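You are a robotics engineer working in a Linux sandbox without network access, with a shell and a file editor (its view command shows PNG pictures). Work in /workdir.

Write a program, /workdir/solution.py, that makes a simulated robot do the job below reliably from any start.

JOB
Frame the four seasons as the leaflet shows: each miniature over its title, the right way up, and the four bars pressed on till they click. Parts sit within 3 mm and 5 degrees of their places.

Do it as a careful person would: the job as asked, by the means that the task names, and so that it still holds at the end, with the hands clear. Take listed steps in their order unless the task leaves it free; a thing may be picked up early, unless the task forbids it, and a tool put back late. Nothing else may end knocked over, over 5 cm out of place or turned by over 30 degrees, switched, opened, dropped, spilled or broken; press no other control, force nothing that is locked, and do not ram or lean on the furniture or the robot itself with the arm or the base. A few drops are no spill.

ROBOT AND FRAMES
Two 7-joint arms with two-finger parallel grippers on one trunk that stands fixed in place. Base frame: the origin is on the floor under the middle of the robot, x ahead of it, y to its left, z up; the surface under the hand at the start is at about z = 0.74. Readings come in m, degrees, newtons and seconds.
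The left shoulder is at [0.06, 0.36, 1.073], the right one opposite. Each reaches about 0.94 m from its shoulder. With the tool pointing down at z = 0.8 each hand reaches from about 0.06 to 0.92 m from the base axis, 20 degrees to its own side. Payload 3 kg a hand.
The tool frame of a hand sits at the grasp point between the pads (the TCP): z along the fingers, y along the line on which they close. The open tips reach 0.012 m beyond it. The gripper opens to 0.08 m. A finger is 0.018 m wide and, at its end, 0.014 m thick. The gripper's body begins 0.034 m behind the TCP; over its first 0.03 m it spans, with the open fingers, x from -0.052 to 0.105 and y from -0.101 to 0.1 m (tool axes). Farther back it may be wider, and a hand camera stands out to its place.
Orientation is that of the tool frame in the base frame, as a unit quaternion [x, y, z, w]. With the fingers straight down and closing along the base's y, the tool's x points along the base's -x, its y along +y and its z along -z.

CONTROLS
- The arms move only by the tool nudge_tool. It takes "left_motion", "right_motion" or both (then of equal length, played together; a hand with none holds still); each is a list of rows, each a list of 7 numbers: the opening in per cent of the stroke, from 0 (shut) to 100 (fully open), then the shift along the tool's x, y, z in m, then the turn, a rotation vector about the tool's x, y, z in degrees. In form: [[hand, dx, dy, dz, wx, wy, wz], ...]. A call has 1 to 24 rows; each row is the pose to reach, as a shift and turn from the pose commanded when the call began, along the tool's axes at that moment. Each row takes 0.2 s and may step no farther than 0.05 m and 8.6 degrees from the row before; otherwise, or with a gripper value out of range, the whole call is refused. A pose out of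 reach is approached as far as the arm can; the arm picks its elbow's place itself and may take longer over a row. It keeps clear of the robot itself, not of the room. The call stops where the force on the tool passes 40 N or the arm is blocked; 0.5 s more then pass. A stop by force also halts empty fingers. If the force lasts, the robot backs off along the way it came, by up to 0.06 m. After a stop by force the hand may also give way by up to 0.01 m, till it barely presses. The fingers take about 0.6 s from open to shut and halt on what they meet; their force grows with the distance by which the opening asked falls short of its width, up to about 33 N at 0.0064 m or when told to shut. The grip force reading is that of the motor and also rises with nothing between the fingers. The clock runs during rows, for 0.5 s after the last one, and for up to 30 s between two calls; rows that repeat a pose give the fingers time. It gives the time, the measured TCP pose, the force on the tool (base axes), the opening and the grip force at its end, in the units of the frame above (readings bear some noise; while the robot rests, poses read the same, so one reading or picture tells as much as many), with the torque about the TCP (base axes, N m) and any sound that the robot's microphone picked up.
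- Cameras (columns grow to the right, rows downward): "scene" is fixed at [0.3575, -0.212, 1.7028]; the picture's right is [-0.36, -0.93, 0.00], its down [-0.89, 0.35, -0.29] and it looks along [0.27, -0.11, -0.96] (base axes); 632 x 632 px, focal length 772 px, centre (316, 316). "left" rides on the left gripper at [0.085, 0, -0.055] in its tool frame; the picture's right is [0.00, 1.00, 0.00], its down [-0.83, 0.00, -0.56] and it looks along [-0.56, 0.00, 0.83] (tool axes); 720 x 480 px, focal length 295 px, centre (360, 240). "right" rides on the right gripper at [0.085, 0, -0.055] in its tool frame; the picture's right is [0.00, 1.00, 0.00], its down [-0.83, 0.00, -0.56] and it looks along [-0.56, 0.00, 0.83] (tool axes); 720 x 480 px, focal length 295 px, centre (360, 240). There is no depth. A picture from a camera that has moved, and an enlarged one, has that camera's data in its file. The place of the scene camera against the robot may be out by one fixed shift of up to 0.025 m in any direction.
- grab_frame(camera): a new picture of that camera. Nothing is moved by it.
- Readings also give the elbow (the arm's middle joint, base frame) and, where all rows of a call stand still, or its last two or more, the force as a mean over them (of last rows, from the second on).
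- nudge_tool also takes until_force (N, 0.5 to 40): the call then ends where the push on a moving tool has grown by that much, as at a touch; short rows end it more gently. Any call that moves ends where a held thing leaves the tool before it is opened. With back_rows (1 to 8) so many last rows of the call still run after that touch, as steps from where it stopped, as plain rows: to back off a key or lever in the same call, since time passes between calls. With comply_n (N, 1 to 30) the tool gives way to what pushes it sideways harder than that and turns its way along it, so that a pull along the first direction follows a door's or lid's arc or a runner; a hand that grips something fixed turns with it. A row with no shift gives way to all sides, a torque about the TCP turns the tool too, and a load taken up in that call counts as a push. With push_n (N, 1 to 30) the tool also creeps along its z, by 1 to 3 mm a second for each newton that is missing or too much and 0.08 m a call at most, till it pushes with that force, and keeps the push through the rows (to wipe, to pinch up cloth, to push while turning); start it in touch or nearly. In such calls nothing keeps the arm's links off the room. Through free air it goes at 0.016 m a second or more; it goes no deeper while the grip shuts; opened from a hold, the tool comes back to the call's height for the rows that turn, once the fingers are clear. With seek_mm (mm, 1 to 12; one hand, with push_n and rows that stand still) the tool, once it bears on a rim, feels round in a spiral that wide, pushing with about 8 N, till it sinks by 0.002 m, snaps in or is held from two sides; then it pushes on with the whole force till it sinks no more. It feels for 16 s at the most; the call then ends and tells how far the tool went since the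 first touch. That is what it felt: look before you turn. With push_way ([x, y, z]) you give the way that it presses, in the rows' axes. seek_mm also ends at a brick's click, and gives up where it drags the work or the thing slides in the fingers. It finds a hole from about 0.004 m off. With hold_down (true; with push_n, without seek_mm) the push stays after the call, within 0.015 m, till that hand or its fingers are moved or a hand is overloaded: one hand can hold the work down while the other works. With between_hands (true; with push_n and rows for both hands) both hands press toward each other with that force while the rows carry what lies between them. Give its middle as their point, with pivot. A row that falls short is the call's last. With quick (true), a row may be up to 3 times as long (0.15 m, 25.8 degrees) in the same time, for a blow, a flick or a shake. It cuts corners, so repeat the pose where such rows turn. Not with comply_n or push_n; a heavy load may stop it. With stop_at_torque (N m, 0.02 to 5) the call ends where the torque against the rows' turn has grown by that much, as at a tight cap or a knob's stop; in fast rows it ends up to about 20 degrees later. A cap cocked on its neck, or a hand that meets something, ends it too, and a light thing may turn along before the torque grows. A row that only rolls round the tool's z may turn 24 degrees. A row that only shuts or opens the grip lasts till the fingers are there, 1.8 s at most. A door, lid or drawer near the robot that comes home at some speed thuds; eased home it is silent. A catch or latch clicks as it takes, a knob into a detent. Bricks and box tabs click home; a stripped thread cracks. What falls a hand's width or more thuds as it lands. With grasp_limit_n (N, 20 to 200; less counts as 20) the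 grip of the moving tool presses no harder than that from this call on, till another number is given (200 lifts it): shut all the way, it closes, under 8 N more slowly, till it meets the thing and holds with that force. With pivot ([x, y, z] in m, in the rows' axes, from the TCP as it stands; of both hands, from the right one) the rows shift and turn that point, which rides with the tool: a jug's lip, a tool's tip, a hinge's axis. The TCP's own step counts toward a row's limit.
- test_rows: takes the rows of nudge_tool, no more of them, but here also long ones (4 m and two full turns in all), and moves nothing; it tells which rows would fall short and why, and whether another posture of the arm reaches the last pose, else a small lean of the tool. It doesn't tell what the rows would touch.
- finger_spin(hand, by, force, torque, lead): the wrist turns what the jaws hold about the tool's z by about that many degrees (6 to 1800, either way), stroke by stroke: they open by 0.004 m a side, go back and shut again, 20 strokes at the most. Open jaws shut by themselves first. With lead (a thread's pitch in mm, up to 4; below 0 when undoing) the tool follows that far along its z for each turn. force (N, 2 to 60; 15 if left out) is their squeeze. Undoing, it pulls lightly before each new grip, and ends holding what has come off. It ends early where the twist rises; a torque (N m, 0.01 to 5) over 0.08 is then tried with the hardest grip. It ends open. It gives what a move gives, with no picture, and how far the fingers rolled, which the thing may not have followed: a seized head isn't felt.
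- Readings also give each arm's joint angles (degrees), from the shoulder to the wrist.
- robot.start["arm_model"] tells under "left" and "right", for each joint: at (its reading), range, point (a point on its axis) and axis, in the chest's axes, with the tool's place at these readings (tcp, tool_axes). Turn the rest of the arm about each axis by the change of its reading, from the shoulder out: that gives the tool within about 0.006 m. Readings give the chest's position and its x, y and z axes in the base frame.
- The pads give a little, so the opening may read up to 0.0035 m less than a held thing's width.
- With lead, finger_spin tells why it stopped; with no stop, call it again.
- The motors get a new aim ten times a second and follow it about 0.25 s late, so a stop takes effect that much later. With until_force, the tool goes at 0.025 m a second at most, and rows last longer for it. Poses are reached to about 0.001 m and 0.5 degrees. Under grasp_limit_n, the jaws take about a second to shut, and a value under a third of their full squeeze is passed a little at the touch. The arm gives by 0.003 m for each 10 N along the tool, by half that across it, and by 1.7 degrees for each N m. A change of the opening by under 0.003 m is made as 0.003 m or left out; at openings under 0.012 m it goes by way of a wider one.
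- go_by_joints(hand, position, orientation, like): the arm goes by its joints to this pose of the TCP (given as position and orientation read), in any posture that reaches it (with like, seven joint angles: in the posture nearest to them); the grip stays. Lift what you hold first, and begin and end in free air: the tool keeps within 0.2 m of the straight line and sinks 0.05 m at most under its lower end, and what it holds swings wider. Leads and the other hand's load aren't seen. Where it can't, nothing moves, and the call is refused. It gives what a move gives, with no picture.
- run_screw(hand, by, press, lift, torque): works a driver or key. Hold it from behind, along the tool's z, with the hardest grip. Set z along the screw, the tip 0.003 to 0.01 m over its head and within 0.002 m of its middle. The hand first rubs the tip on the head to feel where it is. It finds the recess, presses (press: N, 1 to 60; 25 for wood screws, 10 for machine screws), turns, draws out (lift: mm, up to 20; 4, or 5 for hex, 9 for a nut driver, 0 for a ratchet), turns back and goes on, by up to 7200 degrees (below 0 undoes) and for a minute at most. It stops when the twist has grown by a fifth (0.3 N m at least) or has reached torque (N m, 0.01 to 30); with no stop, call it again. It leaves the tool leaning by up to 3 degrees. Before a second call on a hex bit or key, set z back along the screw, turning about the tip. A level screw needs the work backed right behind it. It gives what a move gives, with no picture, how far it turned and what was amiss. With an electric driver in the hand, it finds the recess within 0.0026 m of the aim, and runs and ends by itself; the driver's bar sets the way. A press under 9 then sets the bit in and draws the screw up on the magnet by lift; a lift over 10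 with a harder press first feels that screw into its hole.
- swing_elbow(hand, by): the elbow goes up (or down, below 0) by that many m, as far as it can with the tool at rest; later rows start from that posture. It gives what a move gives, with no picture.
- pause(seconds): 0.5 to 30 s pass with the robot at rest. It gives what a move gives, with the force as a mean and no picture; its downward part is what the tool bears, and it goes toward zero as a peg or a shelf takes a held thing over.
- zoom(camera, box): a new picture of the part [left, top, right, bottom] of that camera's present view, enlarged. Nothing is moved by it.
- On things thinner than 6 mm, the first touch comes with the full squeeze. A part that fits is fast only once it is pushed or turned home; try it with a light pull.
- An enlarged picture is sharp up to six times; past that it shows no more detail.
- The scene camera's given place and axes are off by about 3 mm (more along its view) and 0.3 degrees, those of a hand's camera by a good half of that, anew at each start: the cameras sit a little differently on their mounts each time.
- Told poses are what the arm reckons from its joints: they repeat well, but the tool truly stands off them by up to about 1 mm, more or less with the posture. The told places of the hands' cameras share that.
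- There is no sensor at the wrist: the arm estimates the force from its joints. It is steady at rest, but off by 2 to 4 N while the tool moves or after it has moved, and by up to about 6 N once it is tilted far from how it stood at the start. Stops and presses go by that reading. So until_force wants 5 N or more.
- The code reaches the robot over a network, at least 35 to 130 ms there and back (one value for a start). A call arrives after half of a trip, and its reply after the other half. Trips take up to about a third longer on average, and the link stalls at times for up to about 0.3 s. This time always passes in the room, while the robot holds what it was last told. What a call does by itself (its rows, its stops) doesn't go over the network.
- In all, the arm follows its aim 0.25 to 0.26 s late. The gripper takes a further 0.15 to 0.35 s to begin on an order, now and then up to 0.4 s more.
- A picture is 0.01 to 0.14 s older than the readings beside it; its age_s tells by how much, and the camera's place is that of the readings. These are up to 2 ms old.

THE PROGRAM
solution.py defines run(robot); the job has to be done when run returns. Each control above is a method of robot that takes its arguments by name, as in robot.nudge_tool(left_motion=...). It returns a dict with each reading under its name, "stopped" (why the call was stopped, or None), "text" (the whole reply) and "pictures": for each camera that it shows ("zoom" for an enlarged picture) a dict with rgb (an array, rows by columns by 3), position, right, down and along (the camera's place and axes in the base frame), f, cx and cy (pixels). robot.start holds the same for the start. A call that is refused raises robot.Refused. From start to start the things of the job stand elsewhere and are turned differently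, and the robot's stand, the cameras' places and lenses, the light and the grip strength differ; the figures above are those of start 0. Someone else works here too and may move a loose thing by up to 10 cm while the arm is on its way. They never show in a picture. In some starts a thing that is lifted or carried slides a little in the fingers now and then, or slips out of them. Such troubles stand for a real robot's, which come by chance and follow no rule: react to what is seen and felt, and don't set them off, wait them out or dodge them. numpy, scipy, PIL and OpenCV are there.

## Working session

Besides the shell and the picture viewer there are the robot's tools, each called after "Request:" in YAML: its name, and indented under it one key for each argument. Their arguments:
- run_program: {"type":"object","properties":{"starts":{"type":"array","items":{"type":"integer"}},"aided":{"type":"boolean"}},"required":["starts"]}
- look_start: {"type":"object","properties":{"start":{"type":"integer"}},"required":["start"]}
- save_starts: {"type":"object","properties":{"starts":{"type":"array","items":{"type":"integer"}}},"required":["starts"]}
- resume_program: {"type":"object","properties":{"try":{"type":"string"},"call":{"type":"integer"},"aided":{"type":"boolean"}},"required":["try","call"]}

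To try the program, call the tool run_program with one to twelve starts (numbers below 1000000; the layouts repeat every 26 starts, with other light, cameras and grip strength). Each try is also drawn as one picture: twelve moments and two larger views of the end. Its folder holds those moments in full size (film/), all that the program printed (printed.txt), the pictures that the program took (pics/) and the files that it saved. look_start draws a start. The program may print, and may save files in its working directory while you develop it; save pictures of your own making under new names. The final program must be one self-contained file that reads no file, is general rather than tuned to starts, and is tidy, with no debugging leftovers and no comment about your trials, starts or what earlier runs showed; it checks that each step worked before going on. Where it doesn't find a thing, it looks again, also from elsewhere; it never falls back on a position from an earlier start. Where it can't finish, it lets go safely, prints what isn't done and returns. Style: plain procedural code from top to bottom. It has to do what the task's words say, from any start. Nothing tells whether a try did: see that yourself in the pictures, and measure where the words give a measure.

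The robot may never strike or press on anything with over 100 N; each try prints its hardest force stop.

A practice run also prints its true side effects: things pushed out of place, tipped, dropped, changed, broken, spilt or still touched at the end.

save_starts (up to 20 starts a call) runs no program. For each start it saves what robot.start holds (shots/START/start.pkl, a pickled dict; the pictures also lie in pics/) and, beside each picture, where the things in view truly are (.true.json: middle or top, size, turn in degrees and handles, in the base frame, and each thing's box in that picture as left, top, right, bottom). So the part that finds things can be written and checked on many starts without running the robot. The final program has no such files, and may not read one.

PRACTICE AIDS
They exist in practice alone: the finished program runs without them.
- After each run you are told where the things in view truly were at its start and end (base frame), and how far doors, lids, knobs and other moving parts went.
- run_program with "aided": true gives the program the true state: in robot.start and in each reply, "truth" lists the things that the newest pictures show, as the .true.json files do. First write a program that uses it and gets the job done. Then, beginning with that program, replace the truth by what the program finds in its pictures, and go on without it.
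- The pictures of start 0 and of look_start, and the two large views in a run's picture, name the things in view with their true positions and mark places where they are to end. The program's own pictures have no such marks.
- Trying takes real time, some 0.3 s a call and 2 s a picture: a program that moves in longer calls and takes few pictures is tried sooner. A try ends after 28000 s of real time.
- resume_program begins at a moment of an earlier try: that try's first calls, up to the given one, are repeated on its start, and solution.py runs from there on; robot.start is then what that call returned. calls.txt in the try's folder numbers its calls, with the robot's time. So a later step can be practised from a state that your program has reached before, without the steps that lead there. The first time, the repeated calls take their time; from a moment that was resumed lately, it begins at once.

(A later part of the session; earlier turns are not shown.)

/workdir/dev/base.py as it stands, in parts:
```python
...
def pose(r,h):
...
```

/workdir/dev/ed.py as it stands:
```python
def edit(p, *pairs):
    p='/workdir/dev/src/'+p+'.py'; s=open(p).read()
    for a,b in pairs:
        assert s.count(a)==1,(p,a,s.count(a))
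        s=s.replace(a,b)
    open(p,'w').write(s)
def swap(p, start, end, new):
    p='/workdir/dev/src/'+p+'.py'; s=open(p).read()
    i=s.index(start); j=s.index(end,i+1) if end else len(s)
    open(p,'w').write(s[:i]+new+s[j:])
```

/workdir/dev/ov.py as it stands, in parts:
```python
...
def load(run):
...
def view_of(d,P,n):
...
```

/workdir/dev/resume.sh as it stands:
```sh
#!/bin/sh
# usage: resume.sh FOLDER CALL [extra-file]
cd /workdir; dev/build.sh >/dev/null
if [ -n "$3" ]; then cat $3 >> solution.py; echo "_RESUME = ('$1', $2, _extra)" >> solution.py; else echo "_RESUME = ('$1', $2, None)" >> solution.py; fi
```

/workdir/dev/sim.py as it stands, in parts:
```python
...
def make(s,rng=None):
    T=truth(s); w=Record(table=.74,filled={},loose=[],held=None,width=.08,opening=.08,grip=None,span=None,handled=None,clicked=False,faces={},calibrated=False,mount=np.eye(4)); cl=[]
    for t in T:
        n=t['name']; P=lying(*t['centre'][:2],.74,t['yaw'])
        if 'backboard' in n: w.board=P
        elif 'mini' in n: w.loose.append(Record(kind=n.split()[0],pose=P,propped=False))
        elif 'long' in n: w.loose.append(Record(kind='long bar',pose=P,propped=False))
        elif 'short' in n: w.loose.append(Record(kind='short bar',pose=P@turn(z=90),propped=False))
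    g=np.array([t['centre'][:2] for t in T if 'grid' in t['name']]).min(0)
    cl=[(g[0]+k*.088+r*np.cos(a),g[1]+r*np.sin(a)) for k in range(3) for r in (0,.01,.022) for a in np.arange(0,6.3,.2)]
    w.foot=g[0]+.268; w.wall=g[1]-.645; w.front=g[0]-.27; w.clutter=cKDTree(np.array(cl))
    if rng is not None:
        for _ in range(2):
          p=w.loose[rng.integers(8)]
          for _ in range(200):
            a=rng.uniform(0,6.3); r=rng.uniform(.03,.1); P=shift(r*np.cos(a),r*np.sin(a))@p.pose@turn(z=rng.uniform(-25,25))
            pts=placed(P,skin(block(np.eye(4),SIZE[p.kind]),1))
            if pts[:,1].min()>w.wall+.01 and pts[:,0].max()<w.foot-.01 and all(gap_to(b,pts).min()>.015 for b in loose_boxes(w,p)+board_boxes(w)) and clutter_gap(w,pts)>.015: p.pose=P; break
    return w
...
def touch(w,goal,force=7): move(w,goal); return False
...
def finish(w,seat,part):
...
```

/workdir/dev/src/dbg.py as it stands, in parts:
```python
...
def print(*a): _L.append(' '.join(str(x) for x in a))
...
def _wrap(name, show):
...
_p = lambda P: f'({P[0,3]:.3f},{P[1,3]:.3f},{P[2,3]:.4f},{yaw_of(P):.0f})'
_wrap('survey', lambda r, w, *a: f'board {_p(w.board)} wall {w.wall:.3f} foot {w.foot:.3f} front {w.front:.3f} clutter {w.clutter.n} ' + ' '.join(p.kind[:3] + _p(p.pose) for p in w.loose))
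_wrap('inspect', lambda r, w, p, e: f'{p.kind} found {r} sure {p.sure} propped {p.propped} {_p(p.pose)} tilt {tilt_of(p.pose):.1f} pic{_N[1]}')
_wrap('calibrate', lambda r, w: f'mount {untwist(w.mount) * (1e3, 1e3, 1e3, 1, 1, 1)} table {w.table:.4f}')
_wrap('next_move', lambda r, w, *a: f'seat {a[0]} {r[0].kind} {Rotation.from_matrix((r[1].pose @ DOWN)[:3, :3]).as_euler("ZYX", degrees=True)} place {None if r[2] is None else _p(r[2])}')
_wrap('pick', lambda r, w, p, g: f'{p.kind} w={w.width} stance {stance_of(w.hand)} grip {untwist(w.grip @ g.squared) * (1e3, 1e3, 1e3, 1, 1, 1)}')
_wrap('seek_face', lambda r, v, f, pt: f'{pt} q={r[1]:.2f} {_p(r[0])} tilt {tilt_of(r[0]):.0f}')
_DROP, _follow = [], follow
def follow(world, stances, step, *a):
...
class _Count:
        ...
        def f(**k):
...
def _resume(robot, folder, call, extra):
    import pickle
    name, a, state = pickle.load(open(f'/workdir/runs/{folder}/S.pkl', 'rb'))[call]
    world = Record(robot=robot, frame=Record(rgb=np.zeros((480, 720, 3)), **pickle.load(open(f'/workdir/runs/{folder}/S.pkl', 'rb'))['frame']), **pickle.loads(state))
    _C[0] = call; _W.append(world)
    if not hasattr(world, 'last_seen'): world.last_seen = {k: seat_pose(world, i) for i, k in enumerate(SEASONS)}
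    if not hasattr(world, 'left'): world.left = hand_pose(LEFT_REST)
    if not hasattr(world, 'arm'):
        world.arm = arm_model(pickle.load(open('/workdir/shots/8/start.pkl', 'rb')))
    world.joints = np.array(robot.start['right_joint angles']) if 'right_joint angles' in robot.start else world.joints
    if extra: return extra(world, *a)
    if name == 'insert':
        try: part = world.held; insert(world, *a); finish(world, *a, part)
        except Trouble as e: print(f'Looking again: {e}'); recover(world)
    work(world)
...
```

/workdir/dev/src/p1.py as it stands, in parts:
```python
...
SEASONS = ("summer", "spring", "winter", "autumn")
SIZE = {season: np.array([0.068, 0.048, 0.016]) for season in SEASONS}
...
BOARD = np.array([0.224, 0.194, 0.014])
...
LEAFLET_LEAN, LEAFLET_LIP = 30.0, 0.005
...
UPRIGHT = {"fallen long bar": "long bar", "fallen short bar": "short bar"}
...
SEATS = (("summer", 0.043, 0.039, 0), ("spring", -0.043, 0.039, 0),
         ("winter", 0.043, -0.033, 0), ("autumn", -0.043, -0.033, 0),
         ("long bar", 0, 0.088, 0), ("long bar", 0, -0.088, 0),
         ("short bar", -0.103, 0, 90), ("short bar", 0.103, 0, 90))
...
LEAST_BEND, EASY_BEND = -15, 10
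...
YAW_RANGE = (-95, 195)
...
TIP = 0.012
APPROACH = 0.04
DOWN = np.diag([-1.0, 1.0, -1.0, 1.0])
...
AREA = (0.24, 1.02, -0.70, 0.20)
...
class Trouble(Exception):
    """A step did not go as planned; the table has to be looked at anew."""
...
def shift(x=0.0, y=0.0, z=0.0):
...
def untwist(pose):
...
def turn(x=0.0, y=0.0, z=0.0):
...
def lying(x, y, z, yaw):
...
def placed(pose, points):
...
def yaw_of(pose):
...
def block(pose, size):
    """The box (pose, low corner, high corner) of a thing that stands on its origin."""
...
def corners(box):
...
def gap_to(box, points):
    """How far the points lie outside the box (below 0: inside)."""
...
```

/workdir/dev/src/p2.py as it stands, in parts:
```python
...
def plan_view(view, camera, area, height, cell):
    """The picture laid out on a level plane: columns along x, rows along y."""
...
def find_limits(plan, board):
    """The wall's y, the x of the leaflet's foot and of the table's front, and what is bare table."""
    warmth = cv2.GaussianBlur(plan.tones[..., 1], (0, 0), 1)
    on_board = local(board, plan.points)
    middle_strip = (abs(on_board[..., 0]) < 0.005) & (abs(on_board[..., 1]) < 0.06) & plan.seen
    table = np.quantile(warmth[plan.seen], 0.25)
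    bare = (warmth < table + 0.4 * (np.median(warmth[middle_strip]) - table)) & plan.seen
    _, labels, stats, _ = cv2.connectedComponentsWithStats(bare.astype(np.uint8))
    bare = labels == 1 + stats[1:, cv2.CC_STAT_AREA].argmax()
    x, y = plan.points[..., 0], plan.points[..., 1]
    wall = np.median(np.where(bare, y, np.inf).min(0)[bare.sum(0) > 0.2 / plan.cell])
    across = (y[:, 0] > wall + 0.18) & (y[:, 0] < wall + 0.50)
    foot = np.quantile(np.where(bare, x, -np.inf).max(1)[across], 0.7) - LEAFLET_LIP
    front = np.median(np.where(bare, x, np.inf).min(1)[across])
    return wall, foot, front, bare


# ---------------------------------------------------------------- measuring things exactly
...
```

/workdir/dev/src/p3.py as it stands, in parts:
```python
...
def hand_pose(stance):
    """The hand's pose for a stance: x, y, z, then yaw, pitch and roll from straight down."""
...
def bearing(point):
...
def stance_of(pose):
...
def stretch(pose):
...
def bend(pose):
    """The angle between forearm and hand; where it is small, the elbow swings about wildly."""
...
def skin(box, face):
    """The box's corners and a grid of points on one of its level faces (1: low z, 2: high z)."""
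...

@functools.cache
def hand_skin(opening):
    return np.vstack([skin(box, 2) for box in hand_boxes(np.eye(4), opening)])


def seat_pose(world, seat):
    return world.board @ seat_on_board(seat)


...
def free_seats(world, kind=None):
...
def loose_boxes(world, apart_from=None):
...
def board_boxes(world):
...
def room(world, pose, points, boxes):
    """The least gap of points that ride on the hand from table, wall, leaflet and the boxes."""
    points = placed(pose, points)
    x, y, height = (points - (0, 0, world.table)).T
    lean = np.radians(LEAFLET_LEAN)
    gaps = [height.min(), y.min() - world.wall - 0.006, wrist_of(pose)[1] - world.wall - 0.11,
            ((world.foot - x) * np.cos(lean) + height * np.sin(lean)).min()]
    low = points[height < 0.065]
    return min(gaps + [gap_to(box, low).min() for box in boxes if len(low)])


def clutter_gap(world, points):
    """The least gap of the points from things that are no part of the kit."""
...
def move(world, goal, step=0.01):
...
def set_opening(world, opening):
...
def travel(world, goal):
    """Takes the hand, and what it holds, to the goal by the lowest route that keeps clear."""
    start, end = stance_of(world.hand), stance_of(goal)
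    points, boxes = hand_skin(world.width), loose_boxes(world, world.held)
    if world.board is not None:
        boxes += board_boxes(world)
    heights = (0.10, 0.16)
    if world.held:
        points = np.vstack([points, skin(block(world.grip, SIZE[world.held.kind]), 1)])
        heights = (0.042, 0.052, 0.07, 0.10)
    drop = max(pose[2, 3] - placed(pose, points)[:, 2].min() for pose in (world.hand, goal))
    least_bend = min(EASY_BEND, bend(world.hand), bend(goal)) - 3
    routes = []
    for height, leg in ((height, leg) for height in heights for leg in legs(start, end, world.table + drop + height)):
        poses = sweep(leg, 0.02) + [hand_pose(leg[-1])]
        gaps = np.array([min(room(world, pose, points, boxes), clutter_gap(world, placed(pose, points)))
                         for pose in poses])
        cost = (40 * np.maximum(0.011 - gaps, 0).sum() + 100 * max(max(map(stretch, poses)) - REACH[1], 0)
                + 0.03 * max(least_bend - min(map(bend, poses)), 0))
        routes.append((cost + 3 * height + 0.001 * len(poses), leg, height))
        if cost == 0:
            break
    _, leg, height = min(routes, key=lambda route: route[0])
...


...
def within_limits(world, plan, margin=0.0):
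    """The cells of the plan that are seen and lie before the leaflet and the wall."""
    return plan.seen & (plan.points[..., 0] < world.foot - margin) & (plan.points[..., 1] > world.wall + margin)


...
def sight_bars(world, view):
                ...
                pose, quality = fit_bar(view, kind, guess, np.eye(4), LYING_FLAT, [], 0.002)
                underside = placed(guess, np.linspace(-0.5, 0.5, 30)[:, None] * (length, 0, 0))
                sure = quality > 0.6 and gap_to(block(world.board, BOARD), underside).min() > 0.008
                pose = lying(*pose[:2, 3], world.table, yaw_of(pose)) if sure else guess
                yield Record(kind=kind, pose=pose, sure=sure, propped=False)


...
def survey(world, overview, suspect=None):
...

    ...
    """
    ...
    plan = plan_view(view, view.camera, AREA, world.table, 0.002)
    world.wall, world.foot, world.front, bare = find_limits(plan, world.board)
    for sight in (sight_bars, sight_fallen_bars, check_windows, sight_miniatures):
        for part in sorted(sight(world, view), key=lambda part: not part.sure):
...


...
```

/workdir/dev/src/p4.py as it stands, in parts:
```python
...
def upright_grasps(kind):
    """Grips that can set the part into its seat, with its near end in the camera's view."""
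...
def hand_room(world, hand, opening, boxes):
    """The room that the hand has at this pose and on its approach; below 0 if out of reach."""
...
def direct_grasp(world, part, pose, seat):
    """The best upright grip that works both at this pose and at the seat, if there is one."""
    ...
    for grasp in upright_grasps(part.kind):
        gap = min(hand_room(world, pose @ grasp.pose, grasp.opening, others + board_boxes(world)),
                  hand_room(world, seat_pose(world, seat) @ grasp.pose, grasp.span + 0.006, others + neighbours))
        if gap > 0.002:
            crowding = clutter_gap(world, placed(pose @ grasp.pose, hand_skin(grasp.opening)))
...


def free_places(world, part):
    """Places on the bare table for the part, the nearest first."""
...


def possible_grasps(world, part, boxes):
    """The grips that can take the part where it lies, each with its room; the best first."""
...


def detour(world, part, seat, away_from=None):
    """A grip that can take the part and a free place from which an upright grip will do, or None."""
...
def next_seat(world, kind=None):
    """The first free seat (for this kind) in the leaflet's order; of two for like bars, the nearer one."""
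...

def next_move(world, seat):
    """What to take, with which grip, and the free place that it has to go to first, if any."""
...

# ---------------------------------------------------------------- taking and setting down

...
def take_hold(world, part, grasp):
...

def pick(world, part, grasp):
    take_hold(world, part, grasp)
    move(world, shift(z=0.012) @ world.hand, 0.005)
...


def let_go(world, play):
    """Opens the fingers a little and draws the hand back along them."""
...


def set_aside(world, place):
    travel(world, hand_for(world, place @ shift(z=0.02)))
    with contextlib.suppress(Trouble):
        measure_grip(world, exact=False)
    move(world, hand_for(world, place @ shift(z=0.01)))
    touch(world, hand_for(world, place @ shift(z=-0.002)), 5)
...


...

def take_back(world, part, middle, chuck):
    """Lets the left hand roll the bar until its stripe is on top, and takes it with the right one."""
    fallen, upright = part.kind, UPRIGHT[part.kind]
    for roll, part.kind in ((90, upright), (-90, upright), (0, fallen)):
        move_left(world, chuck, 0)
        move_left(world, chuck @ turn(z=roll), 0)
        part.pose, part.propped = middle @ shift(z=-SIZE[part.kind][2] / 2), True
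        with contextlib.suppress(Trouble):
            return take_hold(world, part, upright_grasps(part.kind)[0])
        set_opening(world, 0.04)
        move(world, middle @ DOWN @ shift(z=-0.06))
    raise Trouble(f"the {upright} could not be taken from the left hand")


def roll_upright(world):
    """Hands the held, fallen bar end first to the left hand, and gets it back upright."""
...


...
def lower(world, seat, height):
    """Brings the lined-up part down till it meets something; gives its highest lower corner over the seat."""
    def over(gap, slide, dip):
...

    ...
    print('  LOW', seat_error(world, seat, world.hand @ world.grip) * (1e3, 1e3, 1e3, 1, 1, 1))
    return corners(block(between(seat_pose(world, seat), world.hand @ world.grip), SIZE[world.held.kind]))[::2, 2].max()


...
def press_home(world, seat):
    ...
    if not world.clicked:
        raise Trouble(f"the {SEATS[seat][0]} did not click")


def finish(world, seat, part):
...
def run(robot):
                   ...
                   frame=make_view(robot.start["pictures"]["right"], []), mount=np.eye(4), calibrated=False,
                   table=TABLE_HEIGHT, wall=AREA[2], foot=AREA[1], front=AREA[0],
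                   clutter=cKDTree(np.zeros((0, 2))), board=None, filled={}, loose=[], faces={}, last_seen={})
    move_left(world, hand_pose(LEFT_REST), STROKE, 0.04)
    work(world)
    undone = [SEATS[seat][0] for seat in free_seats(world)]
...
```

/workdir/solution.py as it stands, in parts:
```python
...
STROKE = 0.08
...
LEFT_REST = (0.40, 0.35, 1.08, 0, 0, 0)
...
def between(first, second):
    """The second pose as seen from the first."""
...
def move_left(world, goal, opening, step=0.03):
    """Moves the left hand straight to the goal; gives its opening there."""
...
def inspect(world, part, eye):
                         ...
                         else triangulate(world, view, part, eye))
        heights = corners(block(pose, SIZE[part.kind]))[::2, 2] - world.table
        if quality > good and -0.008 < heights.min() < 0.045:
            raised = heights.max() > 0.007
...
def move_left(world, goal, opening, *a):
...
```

```bash
cd /workdir; python - <<'EOF'
exec(open('/workdir/dev/ed.py').read())
edit('p3',("""    for sight in (sight_bars, sight_fallen_bars, check_windows, sight_miniatures):""","""    for sight in (sight_bars, sight_fallen_bars, sight_fallen_bars, check_windows, sight_miniatures):"""))
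edit('p4',('''        gap = min(hand_room(world, pose @ grasp.pose, grasp.opening, others + board_boxes(world)),
                  hand_room(world, seat_pose(world, seat) @ grasp.pose, grasp.span + 0.006, others + neighbours))
''','''        gap = hand_room(world, pose @ grasp.pose, grasp.opening, others + board_boxes(world))
        if gap > 0.002 and part.kind not in UPRIGHT:
            hand = seat_pose(world, seat) @ grasp.pose
            gap = min(gap, hand_room(world, hand, grasp.span + 0.006, others + neighbours))
'''))
EOF
cat > dev/mc.py <<'EOF'
import sys,pickle
src=open('/workdir/dev/sim.py').read().split("if __name__")[0]; exec(src)
def case(i):
    rng=np.random.default_rng(i); w=make(i%26); w.side=w.wall+.122; n=rng.integers(8)
    for _ in range(n):
        seat=next_seat(w); p=min((p for p in w.loose if p.kind==SEATS[seat][0]),key=lambda p:np.linalg.norm(p.pose[:2,3]-w.board[:2,3])); finish(w,seat,p)
    seat=next_seat(w); p=min((p for p in w.loose if p.kind==SEATS[seat][0]),key=lambda p:np.linalg.norm(p.pose[:2,3]-w.board[:2,3]))
    for _ in range(500):
        a=rng.uniform(0,6.3); r=rng.uniform(.03,.1); P=shift(r*np.cos(a),r*np.sin(a))@p.pose@turn(z=rng.uniform(-10,10))
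        pts=placed(P,skin(block(np.eye(4),SIZE[p.kind]),1))
        lf=np.maximum(w.foot-pts[:,0],w.side-pts[:,1]).min()
        g=dict(wall=pts[:,1].min()-w.wall,leaf=lf,box=min(gap_to(b,pts).min() for b in loose_boxes(w,p)+board_boxes(w)),clut=clutter_gap(w,pts))
        if min(g.values())>.006: p.pose=P; return w,seat,p,g
    return w,seat,p,{}
if __name__=='__main__':
    a,b=map(int,sys.argv[1:3]); bad=[]
    for i in range(a,b):
        w,seat,p,g=case(i)
        try:
            for _ in range(5):
                part,gr,pl=next_move(w,seat)
                if pl is None: break
                part.pose=pl
            else: raise Trouble('loop')
        except Trouble as e:
            bad.append(i); print(i,p.kind,untwist(p.pose)[[0,1,5]]*(1e3,1e3,1),'foot',round(w.foot,3),{k:round(v*1e3) for k,v in g.items() if v<.045},str(e)[:12],flush=True)
    print(len(bad),'of',b-a,bad)
EOF
(timeout 560 python dev/mc.py 0 200 > /tmp/mc0.txt &  timeout 560 python dev/mc.py 200 400 > /tmp/mc1.txt; wait); cat /tmp/mc0.txt /tmp/mc1.txt
```

```text
34 summer [ 819.1 -566.3  116. ] foot 0.833 {'wall': 26, 'leaf': 14} there is no 
35 summer [ 891.5 -486.    69.6] foot 0.933 {'wall': 7, 'leaf': 40} there is no 
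81 summer [ 871.1 -470.3   89.9] foot 0.883 {'wall': 29, 'leaf': 25, 'box': 40} there is no 
94 summer [ 829.4 -534.9   84.9] foot 0.883 {'wall': 12, 'leaf': 41} there is no 
142 summer [ 784.1 -480.7   76.6] foot 0.833 {'wall': 14, 'leaf': 38} there is no 
152 long bar [890.6 -87.6 -89.2] foot 0.933 {'leaf': 32, 'box': 33} there is no 
191 summer [ 885.4 -483.6   58. ] foot 0.933 {'wall': 8, 'leaf': 38} there is no 
7 of 200 [34, 35, 81, 94, 142, 152, 191]
204 long bar [879.  -24.  -84.7] foot 0.933 {'leaf': 35, 'box': 21, 'clut': 10} there is no 
212 summer [ 847.6 -465.2  102. ] foot 0.883 {'wall': 30, 'leaf': 19, 'box': 44} there is no 
264 summer [ 915.5 -470.4  106.8] foot 0.883 {'wall': 23, 'leaf': 20} there is no 
272 summer [ 785.3 -460.2   81.6] foot 0.833 {'wall': 36, 'leaf': 19, 'box': 39} there is no 
273 spring [ 877.9 -481.9  -16.9] foot 0.933 {'wall': 18} there is no 
293 summer [ 896.9 -533.7 -171.5] foot 0.933 {'wall': 20, 'leaf': 44} there is no 
300 summer [ 953.8 -474.7   63.3] foot 0.933 {'wall': 17, 'leaf': 23} there is no 
308 long bar [892.7 -85.8 -82.3] foot 0.933 {'leaf': 16, 'box': 26} there is no 
316 summer [ 915.8 -472.8   94.8] foot 0.883 {'wall': 24, 'leaf': 26} there is no 
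9 of 200 [204, 212, 264, 272, 273, 293, 300, 308, 316]
```

```bash
cd /workdir; python - <<'EOF'
exec(open('/workdir/dev/ed.py').read())
edit('p2',('''    """The wall's y, the x of the leaflet's foot and of the table's front, and what is bare table."""''',
'''    """The y of the wall and of the leaflet's side, the x of its foot and of the table's front; the bare table."""'''),
('''    across = (y[:, 0] > wall + 0.18) & (y[:, 0] < wall + 0.50)
    foot = np.quantile(np.where(bare, x, -np.inf).max(1)[across], 0.7) - LEAFLET_LIP
    front = np.median(np.where(bare, x, np.inf).min(1)[across])
    return wall, foot, front, bare
''','''    across = (y[:, 0] > wall + 0.18) & (y[:, 0] < wall + 0.50)
    foot = np.quantile(np.where(bare, x, -np.inf).max(1)[across], 0.7) - LEAFLET_LIP
    side = y[bare & (x > foot + 0.02) & (y < wall + 0.18)].max(initial=wall)
    front = np.median(np.where(bare, x, np.inf).min(1)[across])
    return wall, side, foot, front, bare
'''))
edit('p3',('''            ((world.foot - x) * np.cos(lean) + height * np.sin(lean)).min()]''',
'''            np.maximum((world.foot - x) * np.cos(lean) + height * np.sin(lean), world.side - y).min()]'''),
('''    """The cells of the plan that are seen and lie before the leaflet and the wall."""
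    return plan.seen & (plan.points[..., 0] < world.foot - margin) & (plan.points[..., 1] > world.wall + margin)
''','''    """The cells of the plan that are seen and lie clear of the leaflet and the wall."""
    x, y = plan.points[..., 0], plan.points[..., 1]
    return plan.seen & (np.maximum(world.foot - x, world.side - y) > margin) & (y > world.wall + margin)
'''),
("world.wall, world.foot, world.front, bare = find_limits","world.wall, world.side, world.foot, world.front, bare = find_limits"))
swap('p4','def free_places(','def possible_grasps(','''def leeway(world, part, pose):
    """How far the part, at this pose, would lie from other things and from the leaflet and the wall."""
    points = placed(pose, underside(part.kind))
    x, y, _ = points.T
    boxes = loose_boxes(world, part) + [block(world.board, BOARD)]
    return min(y.min() - world.wall, np.maximum(world.foot - x, world.side - y).min(), x.min() - world.front + 0.03,
               clutter_gap(world, points), *(gap_to(box, points).min() for box in boxes))


def free_places(world, part):
    """Places on the bare table for the part, the nearest first."""
    places = []
    for x, y, spin in itertools.product(np.arange(world.front + 0.03, world.foot - 0.07, 0.025),
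                                        np.arange(world.wall + 0.13, 0.1, 0.03), range(-180, 180, 45)):
        pose = lying(x, y, world.table, yaw_of(part.pose) + spin)
        if leeway(world, part, pose) > 0.027 and bend(pose @ DOWN) > EASY_BEND:
            places.append((np.linalg.norm(pose[:2, 3] - part.pose[:2, 3]) + abs(spin) / 1500, pose))
    return [pose for _, pose in sorted(places, key=lambda place: place[0])]


''')
edit('p3',('''def seat_pose(world''','''@functools.cache
def underside(kind):
    return skin(block(np.eye(4), SIZE[kind]), 1)


def seat_pose(world'''),
("skin(block(world.grip, SIZE[world.held.kind]), 1)","placed(world.grip, underside(world.held.kind))"),
('''                underside = placed(guess, np.linspace(-0.5, 0.5, 30)[:, None] * (length, 0, 0))
                sure = quality > 0.6 and gap_to(block(world.board, BOARD), underside).min() > 0.008
''','''                sure = quality > 0.6 and gap_to(block(world.board, BOARD), placed(guess, underside(kind))).min() > 0
'''))
swap('p4','def next_move(','# ---------------------------------------------------------------- taking','''def way_for(world, part, seat):
    """A grip for the part and the free place that it has to go to first (or None); None if there is no way."""
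    for _ in range(0 if part.propped else 1 if part.kind in SEASONS else 2):
        grasp = direct_grasp(world, part, part.pose, seat)
        if grasp:
            return grasp, None
        if part.kind not in SEASONS:
            part.pose = part.pose @ turn(z=180)
    return detour(world, part, seat)


def next_move(world, seat):
    """The part to deal with, the grip for it (None: it cannot be taken) and where it has to go first.

    Parts that have fallen come first, then the one for this seat, then those that are in its way.
    """
    def distance(part, pose):
        return gap_to(block(part.pose, SIZE[part.kind]), pose[:3, 3])

    fallen = [part for part in world.loose if part.propped or part.kind in UPRIGHT]
    due = sorted((part for part in world.loose if seat in free_seats(world, part.kind)),
                 key=lambda part: np.linalg.norm(part.pose[:2, 3] - world.board[:2, 3]))
    ways = []
    for part in fallen + due:
        way = way_for(world, part, next_seat(world, part.kind))
        if way and (way[1] is None or part in fallen):
            return part, *way
        ways += [(part, *way)] if way else []
    if ways:
        return ways[0]
    if not due:
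        raise Trouble(f"no {SEATS[seat][0]} is in sight")
    for part in sorted(world.loose, key=lambda part: distance(part, due[0].pose)):
        if part is not due[0] and distance(part, due[0].pose) < 0.10:
            way = detour(world, part, next_seat(world, part.kind), away_from=due[0].pose)
            if way:
                return part, *way
    return due[0], None, None


def best_drag(world, part):
    """The shift that gains the part the most room, without bumping into anything on the way."""
    def gain(slide):
        gaps = [leeway(world, part, shift(*slide * share) @ part.pose) for share in np.linspace(0, 1, 9)]
        if min(gaps) < min(gaps[0], 0.004) - 0.0005:
            return -1.0
        x, y = part.pose[:2, 3] + slide
        return min(gaps[-1], 0.03) + 0.3 * (min(world.foot - x, 0.1) + min(y - world.wall, 0.1))

    slides = [length * np.array([np.cos(way), np.sin(way)])
              for length in (0.02, 0.04, 0.07) for way in np.radians(range(0, 360, 15))]
    return shift(*max(slides, key=gain))


def dragging_hand(world, part, slide):
    """The most upright pose of the shut hand that rests on the part and has room all along the slide."""
    boxes, tips = loose_boxes(world, part) + board_boxes(world), corners(block(shift(z=TIP), (0.018, 0.028, 0)))
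    top = placed(part.pose, (0, 0, SIZE[part.kind][2]))
    angles = itertools.product(yaw_of(part.pose) + np.arange(0, 360, 30), range(-54, 55, 9), range(-36, 37, 9))
    for yaw, pitch, roll in sorted(angles, key=lambda angles: np.hypot(*angles[1:])):
        hand = hand_pose([0, 0, 0, yaw, pitch, roll])
        points = placed(hand, tips)
        hand[:3, 3] = top - points[points[:, 2] < points[:, 2].min() + 0.001].mean(0)
        if all(hand_room(world, pose, 0, boxes) > 0.003 for pose in (hand, slide @ hand)):
            return hand
    raise Trouble(f"there is no way to get at the {part.kind}")


''')
edit('p4',('''def let_go(''','''def drag(world, part):
    """Draws a part that cannot be taken into the open, under the shut fingertips."""
    slide = best_drag(world, part)
    hand = dragging_hand(world, part, slide)
    world.handled = part.kind
    set_opening(world, 0)
    travel(world, hand @ shift(z=-APPROACH))
    move(world, shift(z=0.008) @ hand)
    if not touch(world, shift(z=-0.008) @ hand, 6):
        raise Trouble(f"the fingers missed the {part.kind}")
    move(world, slide @ shift(z=-0.0015) @ world.hand, 0.003)
    move(world, shift(z=0.01) @ world.hand)
    move(world, world.hand @ shift(z=-APPROACH))


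def let_go('''),
('''    pick(world, part, grasp)
    if place is not None:''','''    if grasp is None:
        return drag(world, part)
    pick(world, part, grasp)
    if place is not None:'''),
("wall=AREA[2], ","wall=AREA[2], side=AREA[2], "))
edit('dbg',("    if not hasattr(world, 'left')","    if not hasattr(world, 'side'): world.side = world.wall\n    if not hasattr(world, 'left')"),
("""{Rotation.from_matrix((r[1].pose @ DOWN)[:3, :3]).as_euler("ZYX", degrees=True)} place""","""{r[1] and Rotation.from_matrix((r[1].pose @ DOWN)[:3, :3]).as_euler("ZYX", degrees=True)} place"""),
("wall {w.wall:.3f} foot","wall {w.wall:.3f} side {w.side:.3f} foot"),
("_DROP, _follow","_wrap('dragging_hand', lambda r, w, p, s: f'{p.kind} {_p(p.pose)} slide {s[:2, 3] * 1e3} stance {stance_of(r)}')\n_DROP, _follow"))
EOF
sed -i 's/w.front=g\[0\]-.27;/w.front=g[0]-.27; w.side=w.wall+.11;/' dev/sim.py
python - <<'EOF'
s=open('/workdir/dev/mc.py').read()
s=s.replace("if min(g.values())>.006: p.pose=P; return","if min(g.values())>.006: p.pose=P; w.side-=.01; return")
s=s.replace("""                if pl is None: break
""","""                if gr is None:
                    sl=best_drag(w,part); h=dragging_hand(w,part,sl); part.pose=sl@part.pose; print('  drag',i,sl[:2,3]*1e3,stance_of(h)[3:],round(bend(h))); continue
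                if pl is None: break
""").replace("for _ in range(5):","for _ in range(9):").replace("a,b=map(int,sys.argv[1:3]); bad=[]","a,b=map(int,sys.argv[1:3]); bad=[]; L=list(map(int,sys.argv[3:])) or range(a,b)").replace("for i in range(a,b):","for i in L:")
open('/workdir/dev/mc.py','w').write(s)
EOF
time (python dev/mc.py 0 0 34 35 81 94 142 152 191 204 > /tmp/mc0.txt & python dev/mc.py 0 0 212 264 272 273 293 300 308 316 > /tmp/mc1.txt; wait); cat /tmp/mc0.txt /tmp/mc1.txt
```

```text
35 summer [ 891.5 -486.    69.6] foot 0.933 {'wall': 7, 'leaf': 40} there is no 
  drag 81 [-70.   0.] [-90.1 -18.   18. ] 31
  drag 152 [-60.6  35. ] [  0.8 -36.    0. ] 20
  drag 191 [-28.3  28.3] [-92. -27.  18.] 35
  drag 204 [-49.5 -49.5] [185.3  45.    9. ] 12
1 of 0 [35]
264 summer [ 915.5 -470.4  106.8] foot 0.883 {'wall': 23, 'leaf': 20} there is no 
  drag 273 [-49.5  49.5] [133.1  45.   18. ] 31
293 summer [ 896.9 -533.7 -171.5] foot 0.933 {'wall': 20, 'leaf': 44} there is no 
300 summer [ 953.8 -474.7   63.3] foot 0.933 {'wall': 17, 'leaf': 23} there is no 
  drag 308 [-60.6  35. ] [187.7  36.    0. ] 19
316 summer [ 915.8 -472.8   94.8] foot 0.883 {'wall': 24, 'leaf': 26} there is no 
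4 of 0 [264, 293, 300, 316]
real	0m33.595s
user	0m51.159s
sys	0m0.091s
```

```bash
cd /workdir; cat > dev/t29.py <<'EOF'
exec(open('/workdir/dev/mc.py').read().split("if __name__=='__main__':\n    a,b")[0])
for i in (35,264,293,300,316):
    w,seat,part,g=case(i); res=[]
    tips=corners(block(shift(z=TIP), (0.018, 0.028, 0))); top = placed(part.pose, (0, 0, .016)); boxes=loose_boxes(w,part)
    for yaw,pitch,roll in itertools.product(range(0,360,15),range(-72,73,8),range(-56,57,8)):
        hand = hand_pose([0, 0, 0, yaw, pitch, roll]); points = placed(hand, tips)
        hand[:3, 3] = top - points[points[:, 2] < points[:, 2].min() + 0.001].mean(0)
        if stretch(hand)<.735 and YAW_RANGE[0]<stance_of(hand)[3]-bearing(top)<YAW_RANGE[1] and room(w,hand,hand_skin(0),boxes)>.003: res.append((round(stretch(hand),3),round(bend(hand)),yaw,pitch,roll))
    print(i,sorted(res)[:4])
EOF
python dev/t29.py
```

```text
35 [(np.float64(0.68), -8, 105, 56, -24), (np.float64(0.687), 0, 120, 56, -8), (np.float64(0.697), 21, 270, -32, 24), (np.float64(0.699), 24, 285, -32, 16)]
264 []
293 [(np.float64(0.69), -7, 105, 56, -24), (np.float64(0.702), 21, 255, -24, 32), (np.float64(0.707), 26, 270, -24, 24), (np.float64(0.72), 43, 255, -24, 24)]
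300 []
316 []
```

```bash
cd /workdir; sed -i 's/np.arange(0, 360, 30), range(-54, 55, 9), range(-36, 37, 9))/np.arange(0, 360, 15), range(-56, 57, 8), range(-40, 41, 8))/' dev/src/p4.py; time python dev/mc.py 0 0 35 293 264; dev/resume.sh 026_start5 394
```

```text
35 summer [ 891.5 -486.    69.6] foot 0.933 {'wall': 7, 'leaf': 40} there is no 
293 summer [ 896.9 -533.7 -171.5] foot 0.933 {'wall': 20, 'leaf': 44} there is no 
264 summer [ 915.5 -470.4  106.8] foot 0.883 {'wall': 23, 'leaf': 20} there is no 
3 of 0 [35, 293, 264]
real	0m12.055s
user	0m12.206s
sys	0m0.032s
```

Request:
resume_program:
  try: "026_start5"
  call: 394

```text
start 5: the program ran to its end; ended at 1405 s after 285 calls; force stops 0; side effects: none; picture: runs/035_start5/film.png
truly, at the start (base frame, m): frame backboard middle [0.671, -0.227, 0.752], turned -90.0 degrees; autumn miniature middle [0.508, -0.226, 0.748], turned 113.0 degrees; winter miniature middle [0.503, -0.43, 0.748], turned -114.0 degrees; spring miniature middle [0.719, -0.435, 0.748], turned 5.0 degrees; summer miniature middle [0.812, -0.444, 0.748], turned 89.0 degrees; long frame bar middle [0.81, -0.209, 0.752], turned -93.0 degrees; short frame bar middle [0.681, -0.079, 0.752], turned -90.0 degrees; long frame bar middle [0.853, -0.21, 0.752], turned -90.0 degrees; short frame bar middle [0.711, -0.03, 0.752], turned -98.0 degrees; rinsing grid middle [0.615, 0.112, 0.767], turned 90.0 degrees; rinsing grid middle [0.703, 0.112, 0.767], turned 90.0 degrees; yellow rinsing cup middle [0.615, 0.195, 0.762], turned 90.0 degrees; blue rinsing cup middle [0.703, 0.195, 0.762], turned 90.0 degrees; rinsing grid middle [0.791, 0.112, 0.767], turned 90.0 degrees; red rinsing cup middle [0.791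, 0.195, 0.762], turned 90.0 degrees
truly, at the end (base frame, m): frame backboard middle [0.672, -0.227, 0.752], turned -90.0 degrees; autumn miniature middle [0.639, -0.184, 0.762], turned -90.0 degrees; winter miniature middle [0.639, -0.269, 0.762], turned -90.0 degrees; spring miniature middle [0.71, -0.184, 0.762], turned -90.0 degrees; summer miniature middle [0.711, -0.27, 0.762], turned -90.0 degrees; long frame bar middle [0.584, -0.227, 0.766], turned -90.0 degrees; short frame bar middle [0.672, -0.33, 0.766], turned -89.0 degrees; long frame bar middle [0.76, -0.226, 0.766], turned -90.0 degrees; short frame bar middle [0.671, -0.124, 0.766], turned -90.0 degrees; yellow rinsing cup middle [0.615, 0.195, 0.762], turned 90.0 degrees; brush washer base middle [0.675, 0.35, 0.758], turned -90.0 degrees; red ringed brush middle [0.67, 0.483, 0.761], turned -90.0 degrees; yellow ringed brush middle [0.67, 0.514, 0.761], turned -90.0 degrees
Looking again: the hand fell short of its place.
END filled [0, 1, 2, 3, 5, 4, 7, 6] elbow [0.039, 48.5, 3.0] cpu 68
```

```bash
cd /workdir; grep -E "^survey|next_move|dragg|^  t=.*(left the|passed)|tuck|Looking" runs/035_start5/log.txt | cut -c1-230 | head -40; grep -A5 dragging runs/035_start5/log.txt | cut -c1-200 | head -14
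```

```text
survey TROUBLE the hand fell short of its place
Looking again: the hand fell short of its place.
survey [9.3s] board (0.672,-0.230,0.7396,-90) wall -0.536 side -0.462 foot 0.899 front 0.346 clutter 1849 sho(0.712,-0.033,0.7396,-8) sho(0.683,-0.081,0.7396,-0) fal(0.512,-0.231,0.7396,98) fal(0.559,-0.241,0.7396,88)
next_move [0.0s] seat 5 fallen long bar [0. 0. 0.] place None
survey [6.2s] board (0.672,-0.230,0.7396,-90) wall -0.536 side -0.462 foot 0.899 front 0.344 clutter 1846 lon(0.502,-0.168,0.7396,90) sho(0.685,-0.081,0.7396,-0) sho(0.714,-0.033,0.7396,-8) fal(0.559,-0.240,0.7396,89)
next_move [2.9s] seat 5 long bar [180.   0.   0.] place None
  tuck [ 57   9 -44 115   3  65 -37] -> [ 26   7 -12 115  -3  65 -33] room 0.114 -> 0.091 z 1.033
survey [6.2s] board (0.672,-0.230,0.7396,-90) wall -0.536 side -0.462 foot 0.900 front 0.344 clutter 1844 sho(0.685,-0.081,0.7396,-0) sho(0.712,-0.033,0.7396,-8) fal(0.558,-0.245,0.7433,89)
next_move [2.7s] seat 4 fallen long bar None place None
dragging_hand [0.0s] fallen long bar (0.558,-0.245,0.7433,89) slide [-28.28  28.28] stance [  0.56  -0.25   0.77 178.75   0.     0.  ]
survey [5.7s] board (0.673,-0.229,0.7396,-90) wall -0.536 side -0.460 foot 0.900 front 0.344 clutter 1860 sho(0.685,-0.081,0.7396,-0) sho(0.714,-0.033,0.7396,-8) fal(0.542,-0.221,0.7396,89)
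next_move [2.6s] seat 4 fallen long bar None place None
dragging_hand [0.0s] fallen long bar (0.542,-0.221,0.7396,89) slide [-14.14  14.14] stance [ 0.54 -0.22  0.77 88.89  0.    0.  ]
survey [5.5s] board (0.673,-0.229,0.7396,-90) wall -0.536 side -0.460 foot 0.899 front 0.342 clutter 1830 sho(0.685,-0.081,0.7396,-0) sho(0.714,-0.033,0.7396,-8) fal(0.532,-0.211,0.7396,89)
next_move [0.5s] seat 4 fallen long bar [ 0.  0. -9.] place (0.522,-0.226,0.7396,89)
  tuck [ 16  20  -1 143 -16   9 -57] -> [  57   25  -32  140   41   13 -101] room 0.106 -> 0.195 z 0.806
  tuck [ 67  16 -48 140  22  32 -85] -> [ 32  11 -15 141   5  29 -73] room 0.157 -> 0.107 z 0.867
survey [5.6s] board (0.672,-0.229,0.7396,-90) wall -0.536 side -0.462 foot 0.899 front 0.346 clutter 1835 sho(0.712,-0.032,0.7396,-8) sho(0.685,-0.081,0.7396,-0) fal(0.521,-0.224,0.7396,89)
next_move [0.0s] seat 4 fallen long bar [0. 0. 0.] place None
survey [3.2s] board (0.673,-0.229,0.7396,-90) wall -0.536 side -0.462 foot 0.901 front 0.344 clutter 1800 lon(0.502,-0.166,0.7396,-90) sho(0.712,-0.032,0.7396,-8) sho(0.685,-0.081,0.7396,-0)
next_move [0.0s] seat 4 long bar [180.   0.   0.] place None
survey [3.1s] board (0.673,-0.229,0.7396,-90) wall -0.536 side -0.462 foot 0.901 front 0.346 clutter 1818 sho(0.712,-0.032,0.7396,-8) sho(0.685,-0.081,0.7396,-0)
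next_move [0.0s] seat 7 short bar [0. 0. 0.] place None
survey [2.9s] board (0.673,-0.229,0.7396,-90) wall -0.536 side -0.462 foot 0.901 front 0.346 clutter 1834 sho(0.712,-0.032,0.7396,-8)
next_move [0.0s] seat 6 short bar [0. 0. 0.] place None
survey [3.2s] board (0.673,-0.229,0.7396,-90) wall -0.536 side -0.462 foot 0.901 front 0.346 clutter 1809 
dragging_hand [0.0s] fallen long bar (0.558,-0.245,0.7433,89) slide [-28.28  28.28] stance [  0.56  -0.25   0.77 178.75   0.     0.  ]
  t=1003.8 row 10 (right hand): the force on the tool changed by as much as [] F=[1.0, -1.7, -0.1] w=0.0
@500 survey
  bar sight_fallen_bars pic23 q=1.00 d=[ 0.83  0.96  0.08  0.   -0.    0.94]
  bar triangulate pic24 q=0.99 d=[ 0.07  0.04  0.17 -0.1   0.07 -0.04]
inspect [1.6s] fallen long bar found True sure False propped False (0.542,-0.221,0.7396,89) tilt 0.0 pic24
--
dragging_hand [0.0s] fallen long bar (0.542,-0.221,0.7396,89) slide [-14.14  14.14] stance [ 0.54 -0.22  0.77 88.89  0.    0.  ]
  t=1044.4 row 7 (right hand): the force on the tool changed by as much as  [] F=[0.1, -0.9, 0.1] w=0.0
@513 survey
  bar sight_fallen_bars pic25 q=0.94 d=[ 0.24  0.98  0.11  0.   -0.    1.11]
  bar triangulate pic26 q=1.00 d=[ 0.06  0.02  0.14 -0.11  0.07 -0.03]
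inspect [1.6s] fallen long bar found True sure False propped False (0.532,-0.211,0.7396,89) tilt 0.0 pic26
```

```bash
cd /workdir; cat > dev/t30.py <<'EOF'
import sys,pickle,glob
exec(open('/workdir/dev/ov.py').read().split("if __name__")[0])
ims=[]
for run,n in (('035_start5',1),('031_start14',10),('031_start25',8),('031_start22',8)):
    d,P,F=load(run); v,p=view_of(d,P,n); plan=plan_view(v,v.camera,AREA,.74,.002)
    board=[f[3] for f in F if f[0]==n and f[1]=='fit_board'][0]
    wall,side,foot,front,bare=find_limits(plan,board); print(wall,side,foot)
    im=plan.rgb.clip(0,255).astype('u1')[...,::-1].copy(); im[~plan.seen]=0; m=im.copy(); m[bare]=(0,200,0); 
    r=int((side-AREA[2])/.002); c=int((foot-AREA[0])/.002); m[r]=im[r]=(0,0,255); m[:,c]=(0,0,255)
    ims.append(cv2.resize(np.vstack([im[60:180,270:],m[60:180,270:]]),None,fx=2.5,fy=2.5,interpolation=cv2.INTER_NEAREST))
cv2.imwrite('dev/a.png',np.hstack(ims))
EOF
python dev/t30.py
```

```text
-0.5359999999999998 -0.46199999999999974 0.8990000000000006
-0.5339999999999998 -0.3999999999999997 0.9370000000000006
-0.5299999999999998 -0.44599999999999973 0.8330000000000005
-0.5339999999999998 -0.47399999999999975 0.9350000000000006
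```

View /workdir/dev/a.png

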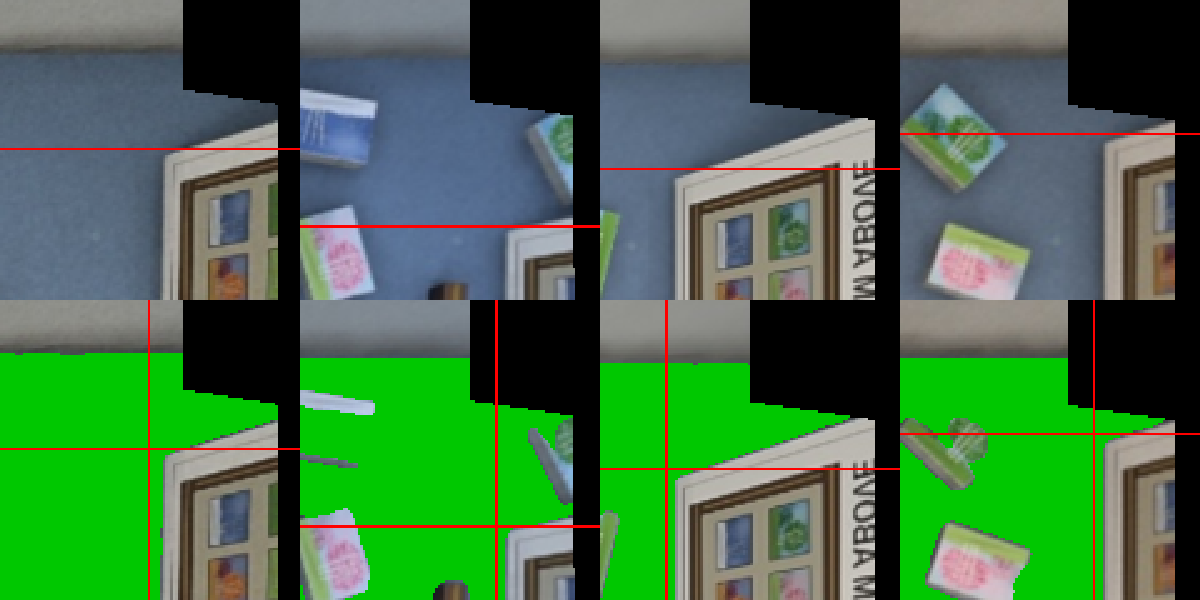

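```bash
cd /workdir; python - <<'EOF'
exec(open('/workdir/dev/ed.py').read())
import re
p='/workdir/dev/src/p4.py'; s=open(p).read()
s=re.sub(r"\n *print\('(  ERR|  LOW|  PRESS|SEATED)'[^\n]*","",s); open(p,'w').write(s)
swap('p4','def take_back(','def roll_upright(','''def take_back(world, part, middle, chuck):
    """Lets the left hand roll the bar until its stripe is on top, and takes it with the right one."""
    for roll, kind in ((90, UPRIGHT[part.kind]), (-90, UPRIGHT[part.kind]), (0, part.kind)):
        move_left(world, chuck, 0)
        move_left(world, chuck @ turn(z=roll), 0)
        part.kind, part.pose, part.propped = kind, middle @ shift(z=-SIZE[kind][2] / 2), True
        with contextlib.suppress(Trouble):
            return take_hold(world, part, upright_grasps(kind)[0])
        set_opening(world, 0.04)
        move(world, middle @ DOWN @ shift(z=-0.06))
    raise Trouble(f"the {part.kind} could not be taken from the left hand")


''')
edit('p4',('''    return corners(block(between(seat_pose(world, seat), world.hand @ world.grip), SIZE[world.held.kind]))[::2, 2].max()
''','''    return placed(between(seat_pose(world, seat), world.hand @ world.grip), underside(world.held.kind))[:, 2].max()
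'''),
('''gives its highest lower corner over the seat."""''','''gives the widest gap left under it."""'''),
('''        raise Trouble(f"the {SEATS[seat][0]} did not click")
''','''        raise Trouble(f"the {SEATS[seat][0]} did not click")
    world.clicked = False
'''),
('''    move_left(world, hand_pose(LEFT_REST), STROKE, 0.04)
''','''    with contextlib.suppress(Trouble):
        move_left(world, hand_pose(LEFT_REST), STROKE, 0.04)
'''))
edit('p3',('''        heights = corners(block(pose, SIZE[part.kind]))[::2, 2] - world.table
''','''        heights = placed(pose, underside(part.kind))[:, 2] - world.table
'''))
edit('dbg',("_DROP, _follow","""_se, _lo = seat_error, lower
def seat_error(world, seat, pose):
    import sys
    e = _se(world, seat, pose); who = sys._getframe(1).f_code.co_name
    if who == 'line_up': print('  ERR', e * _K)
    if who == 'lies_in_seat' and sys._getframe(2).f_code.co_name == 'finish': print('SEATED', e * _K)
    return e
def lower(world, seat, h):
    r = _lo(world, seat, h); print('  LOW', _se(world, seat, world.hand @ world.grip) * _K, round(r * 1e3, 1)); return r
_DROP, _follow"""))
EOF
dev/build.sh final; awk 'length>120{print FILENAME": "FNR": "length}' solution.py
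python - <<'EOF'
import ast,re
src=open('/workdir/solution.py').read(); t=ast.parse(src)
names=[]
for n in t.body:
    if isinstance(n,(ast.FunctionDef,ast.ClassDef)): names.append(n.name)
    elif isinstance(n,ast.Assign):
        names+= [m.id for tt in n.targets for m in ast.walk(tt) if isinstance(m,ast.Name)]
print([n for n in names if len(re.findall(r'\b'+n+r'\b',src))<2])
# unused locals
for f in ast.walk(t):
    if isinstance(f,ast.FunctionDef):
        st={m.id for m in ast.walk(f) if isinstance(m,ast.Name) and isinstance(m.ctx,ast.Store)}|{a.arg for a in f.args.args}
        ld={m.id for m in ast.walk(f) if isinstance(m,ast.Name) and isinstance(m.ctx,ast.Load)}
        if st-ld-{'_'}: print(f.name,st-ld-{'_'})
EOF
dev/build.sh
```

```text
1680 ../../solution.py
['run']
1836 ../../solution.py
```

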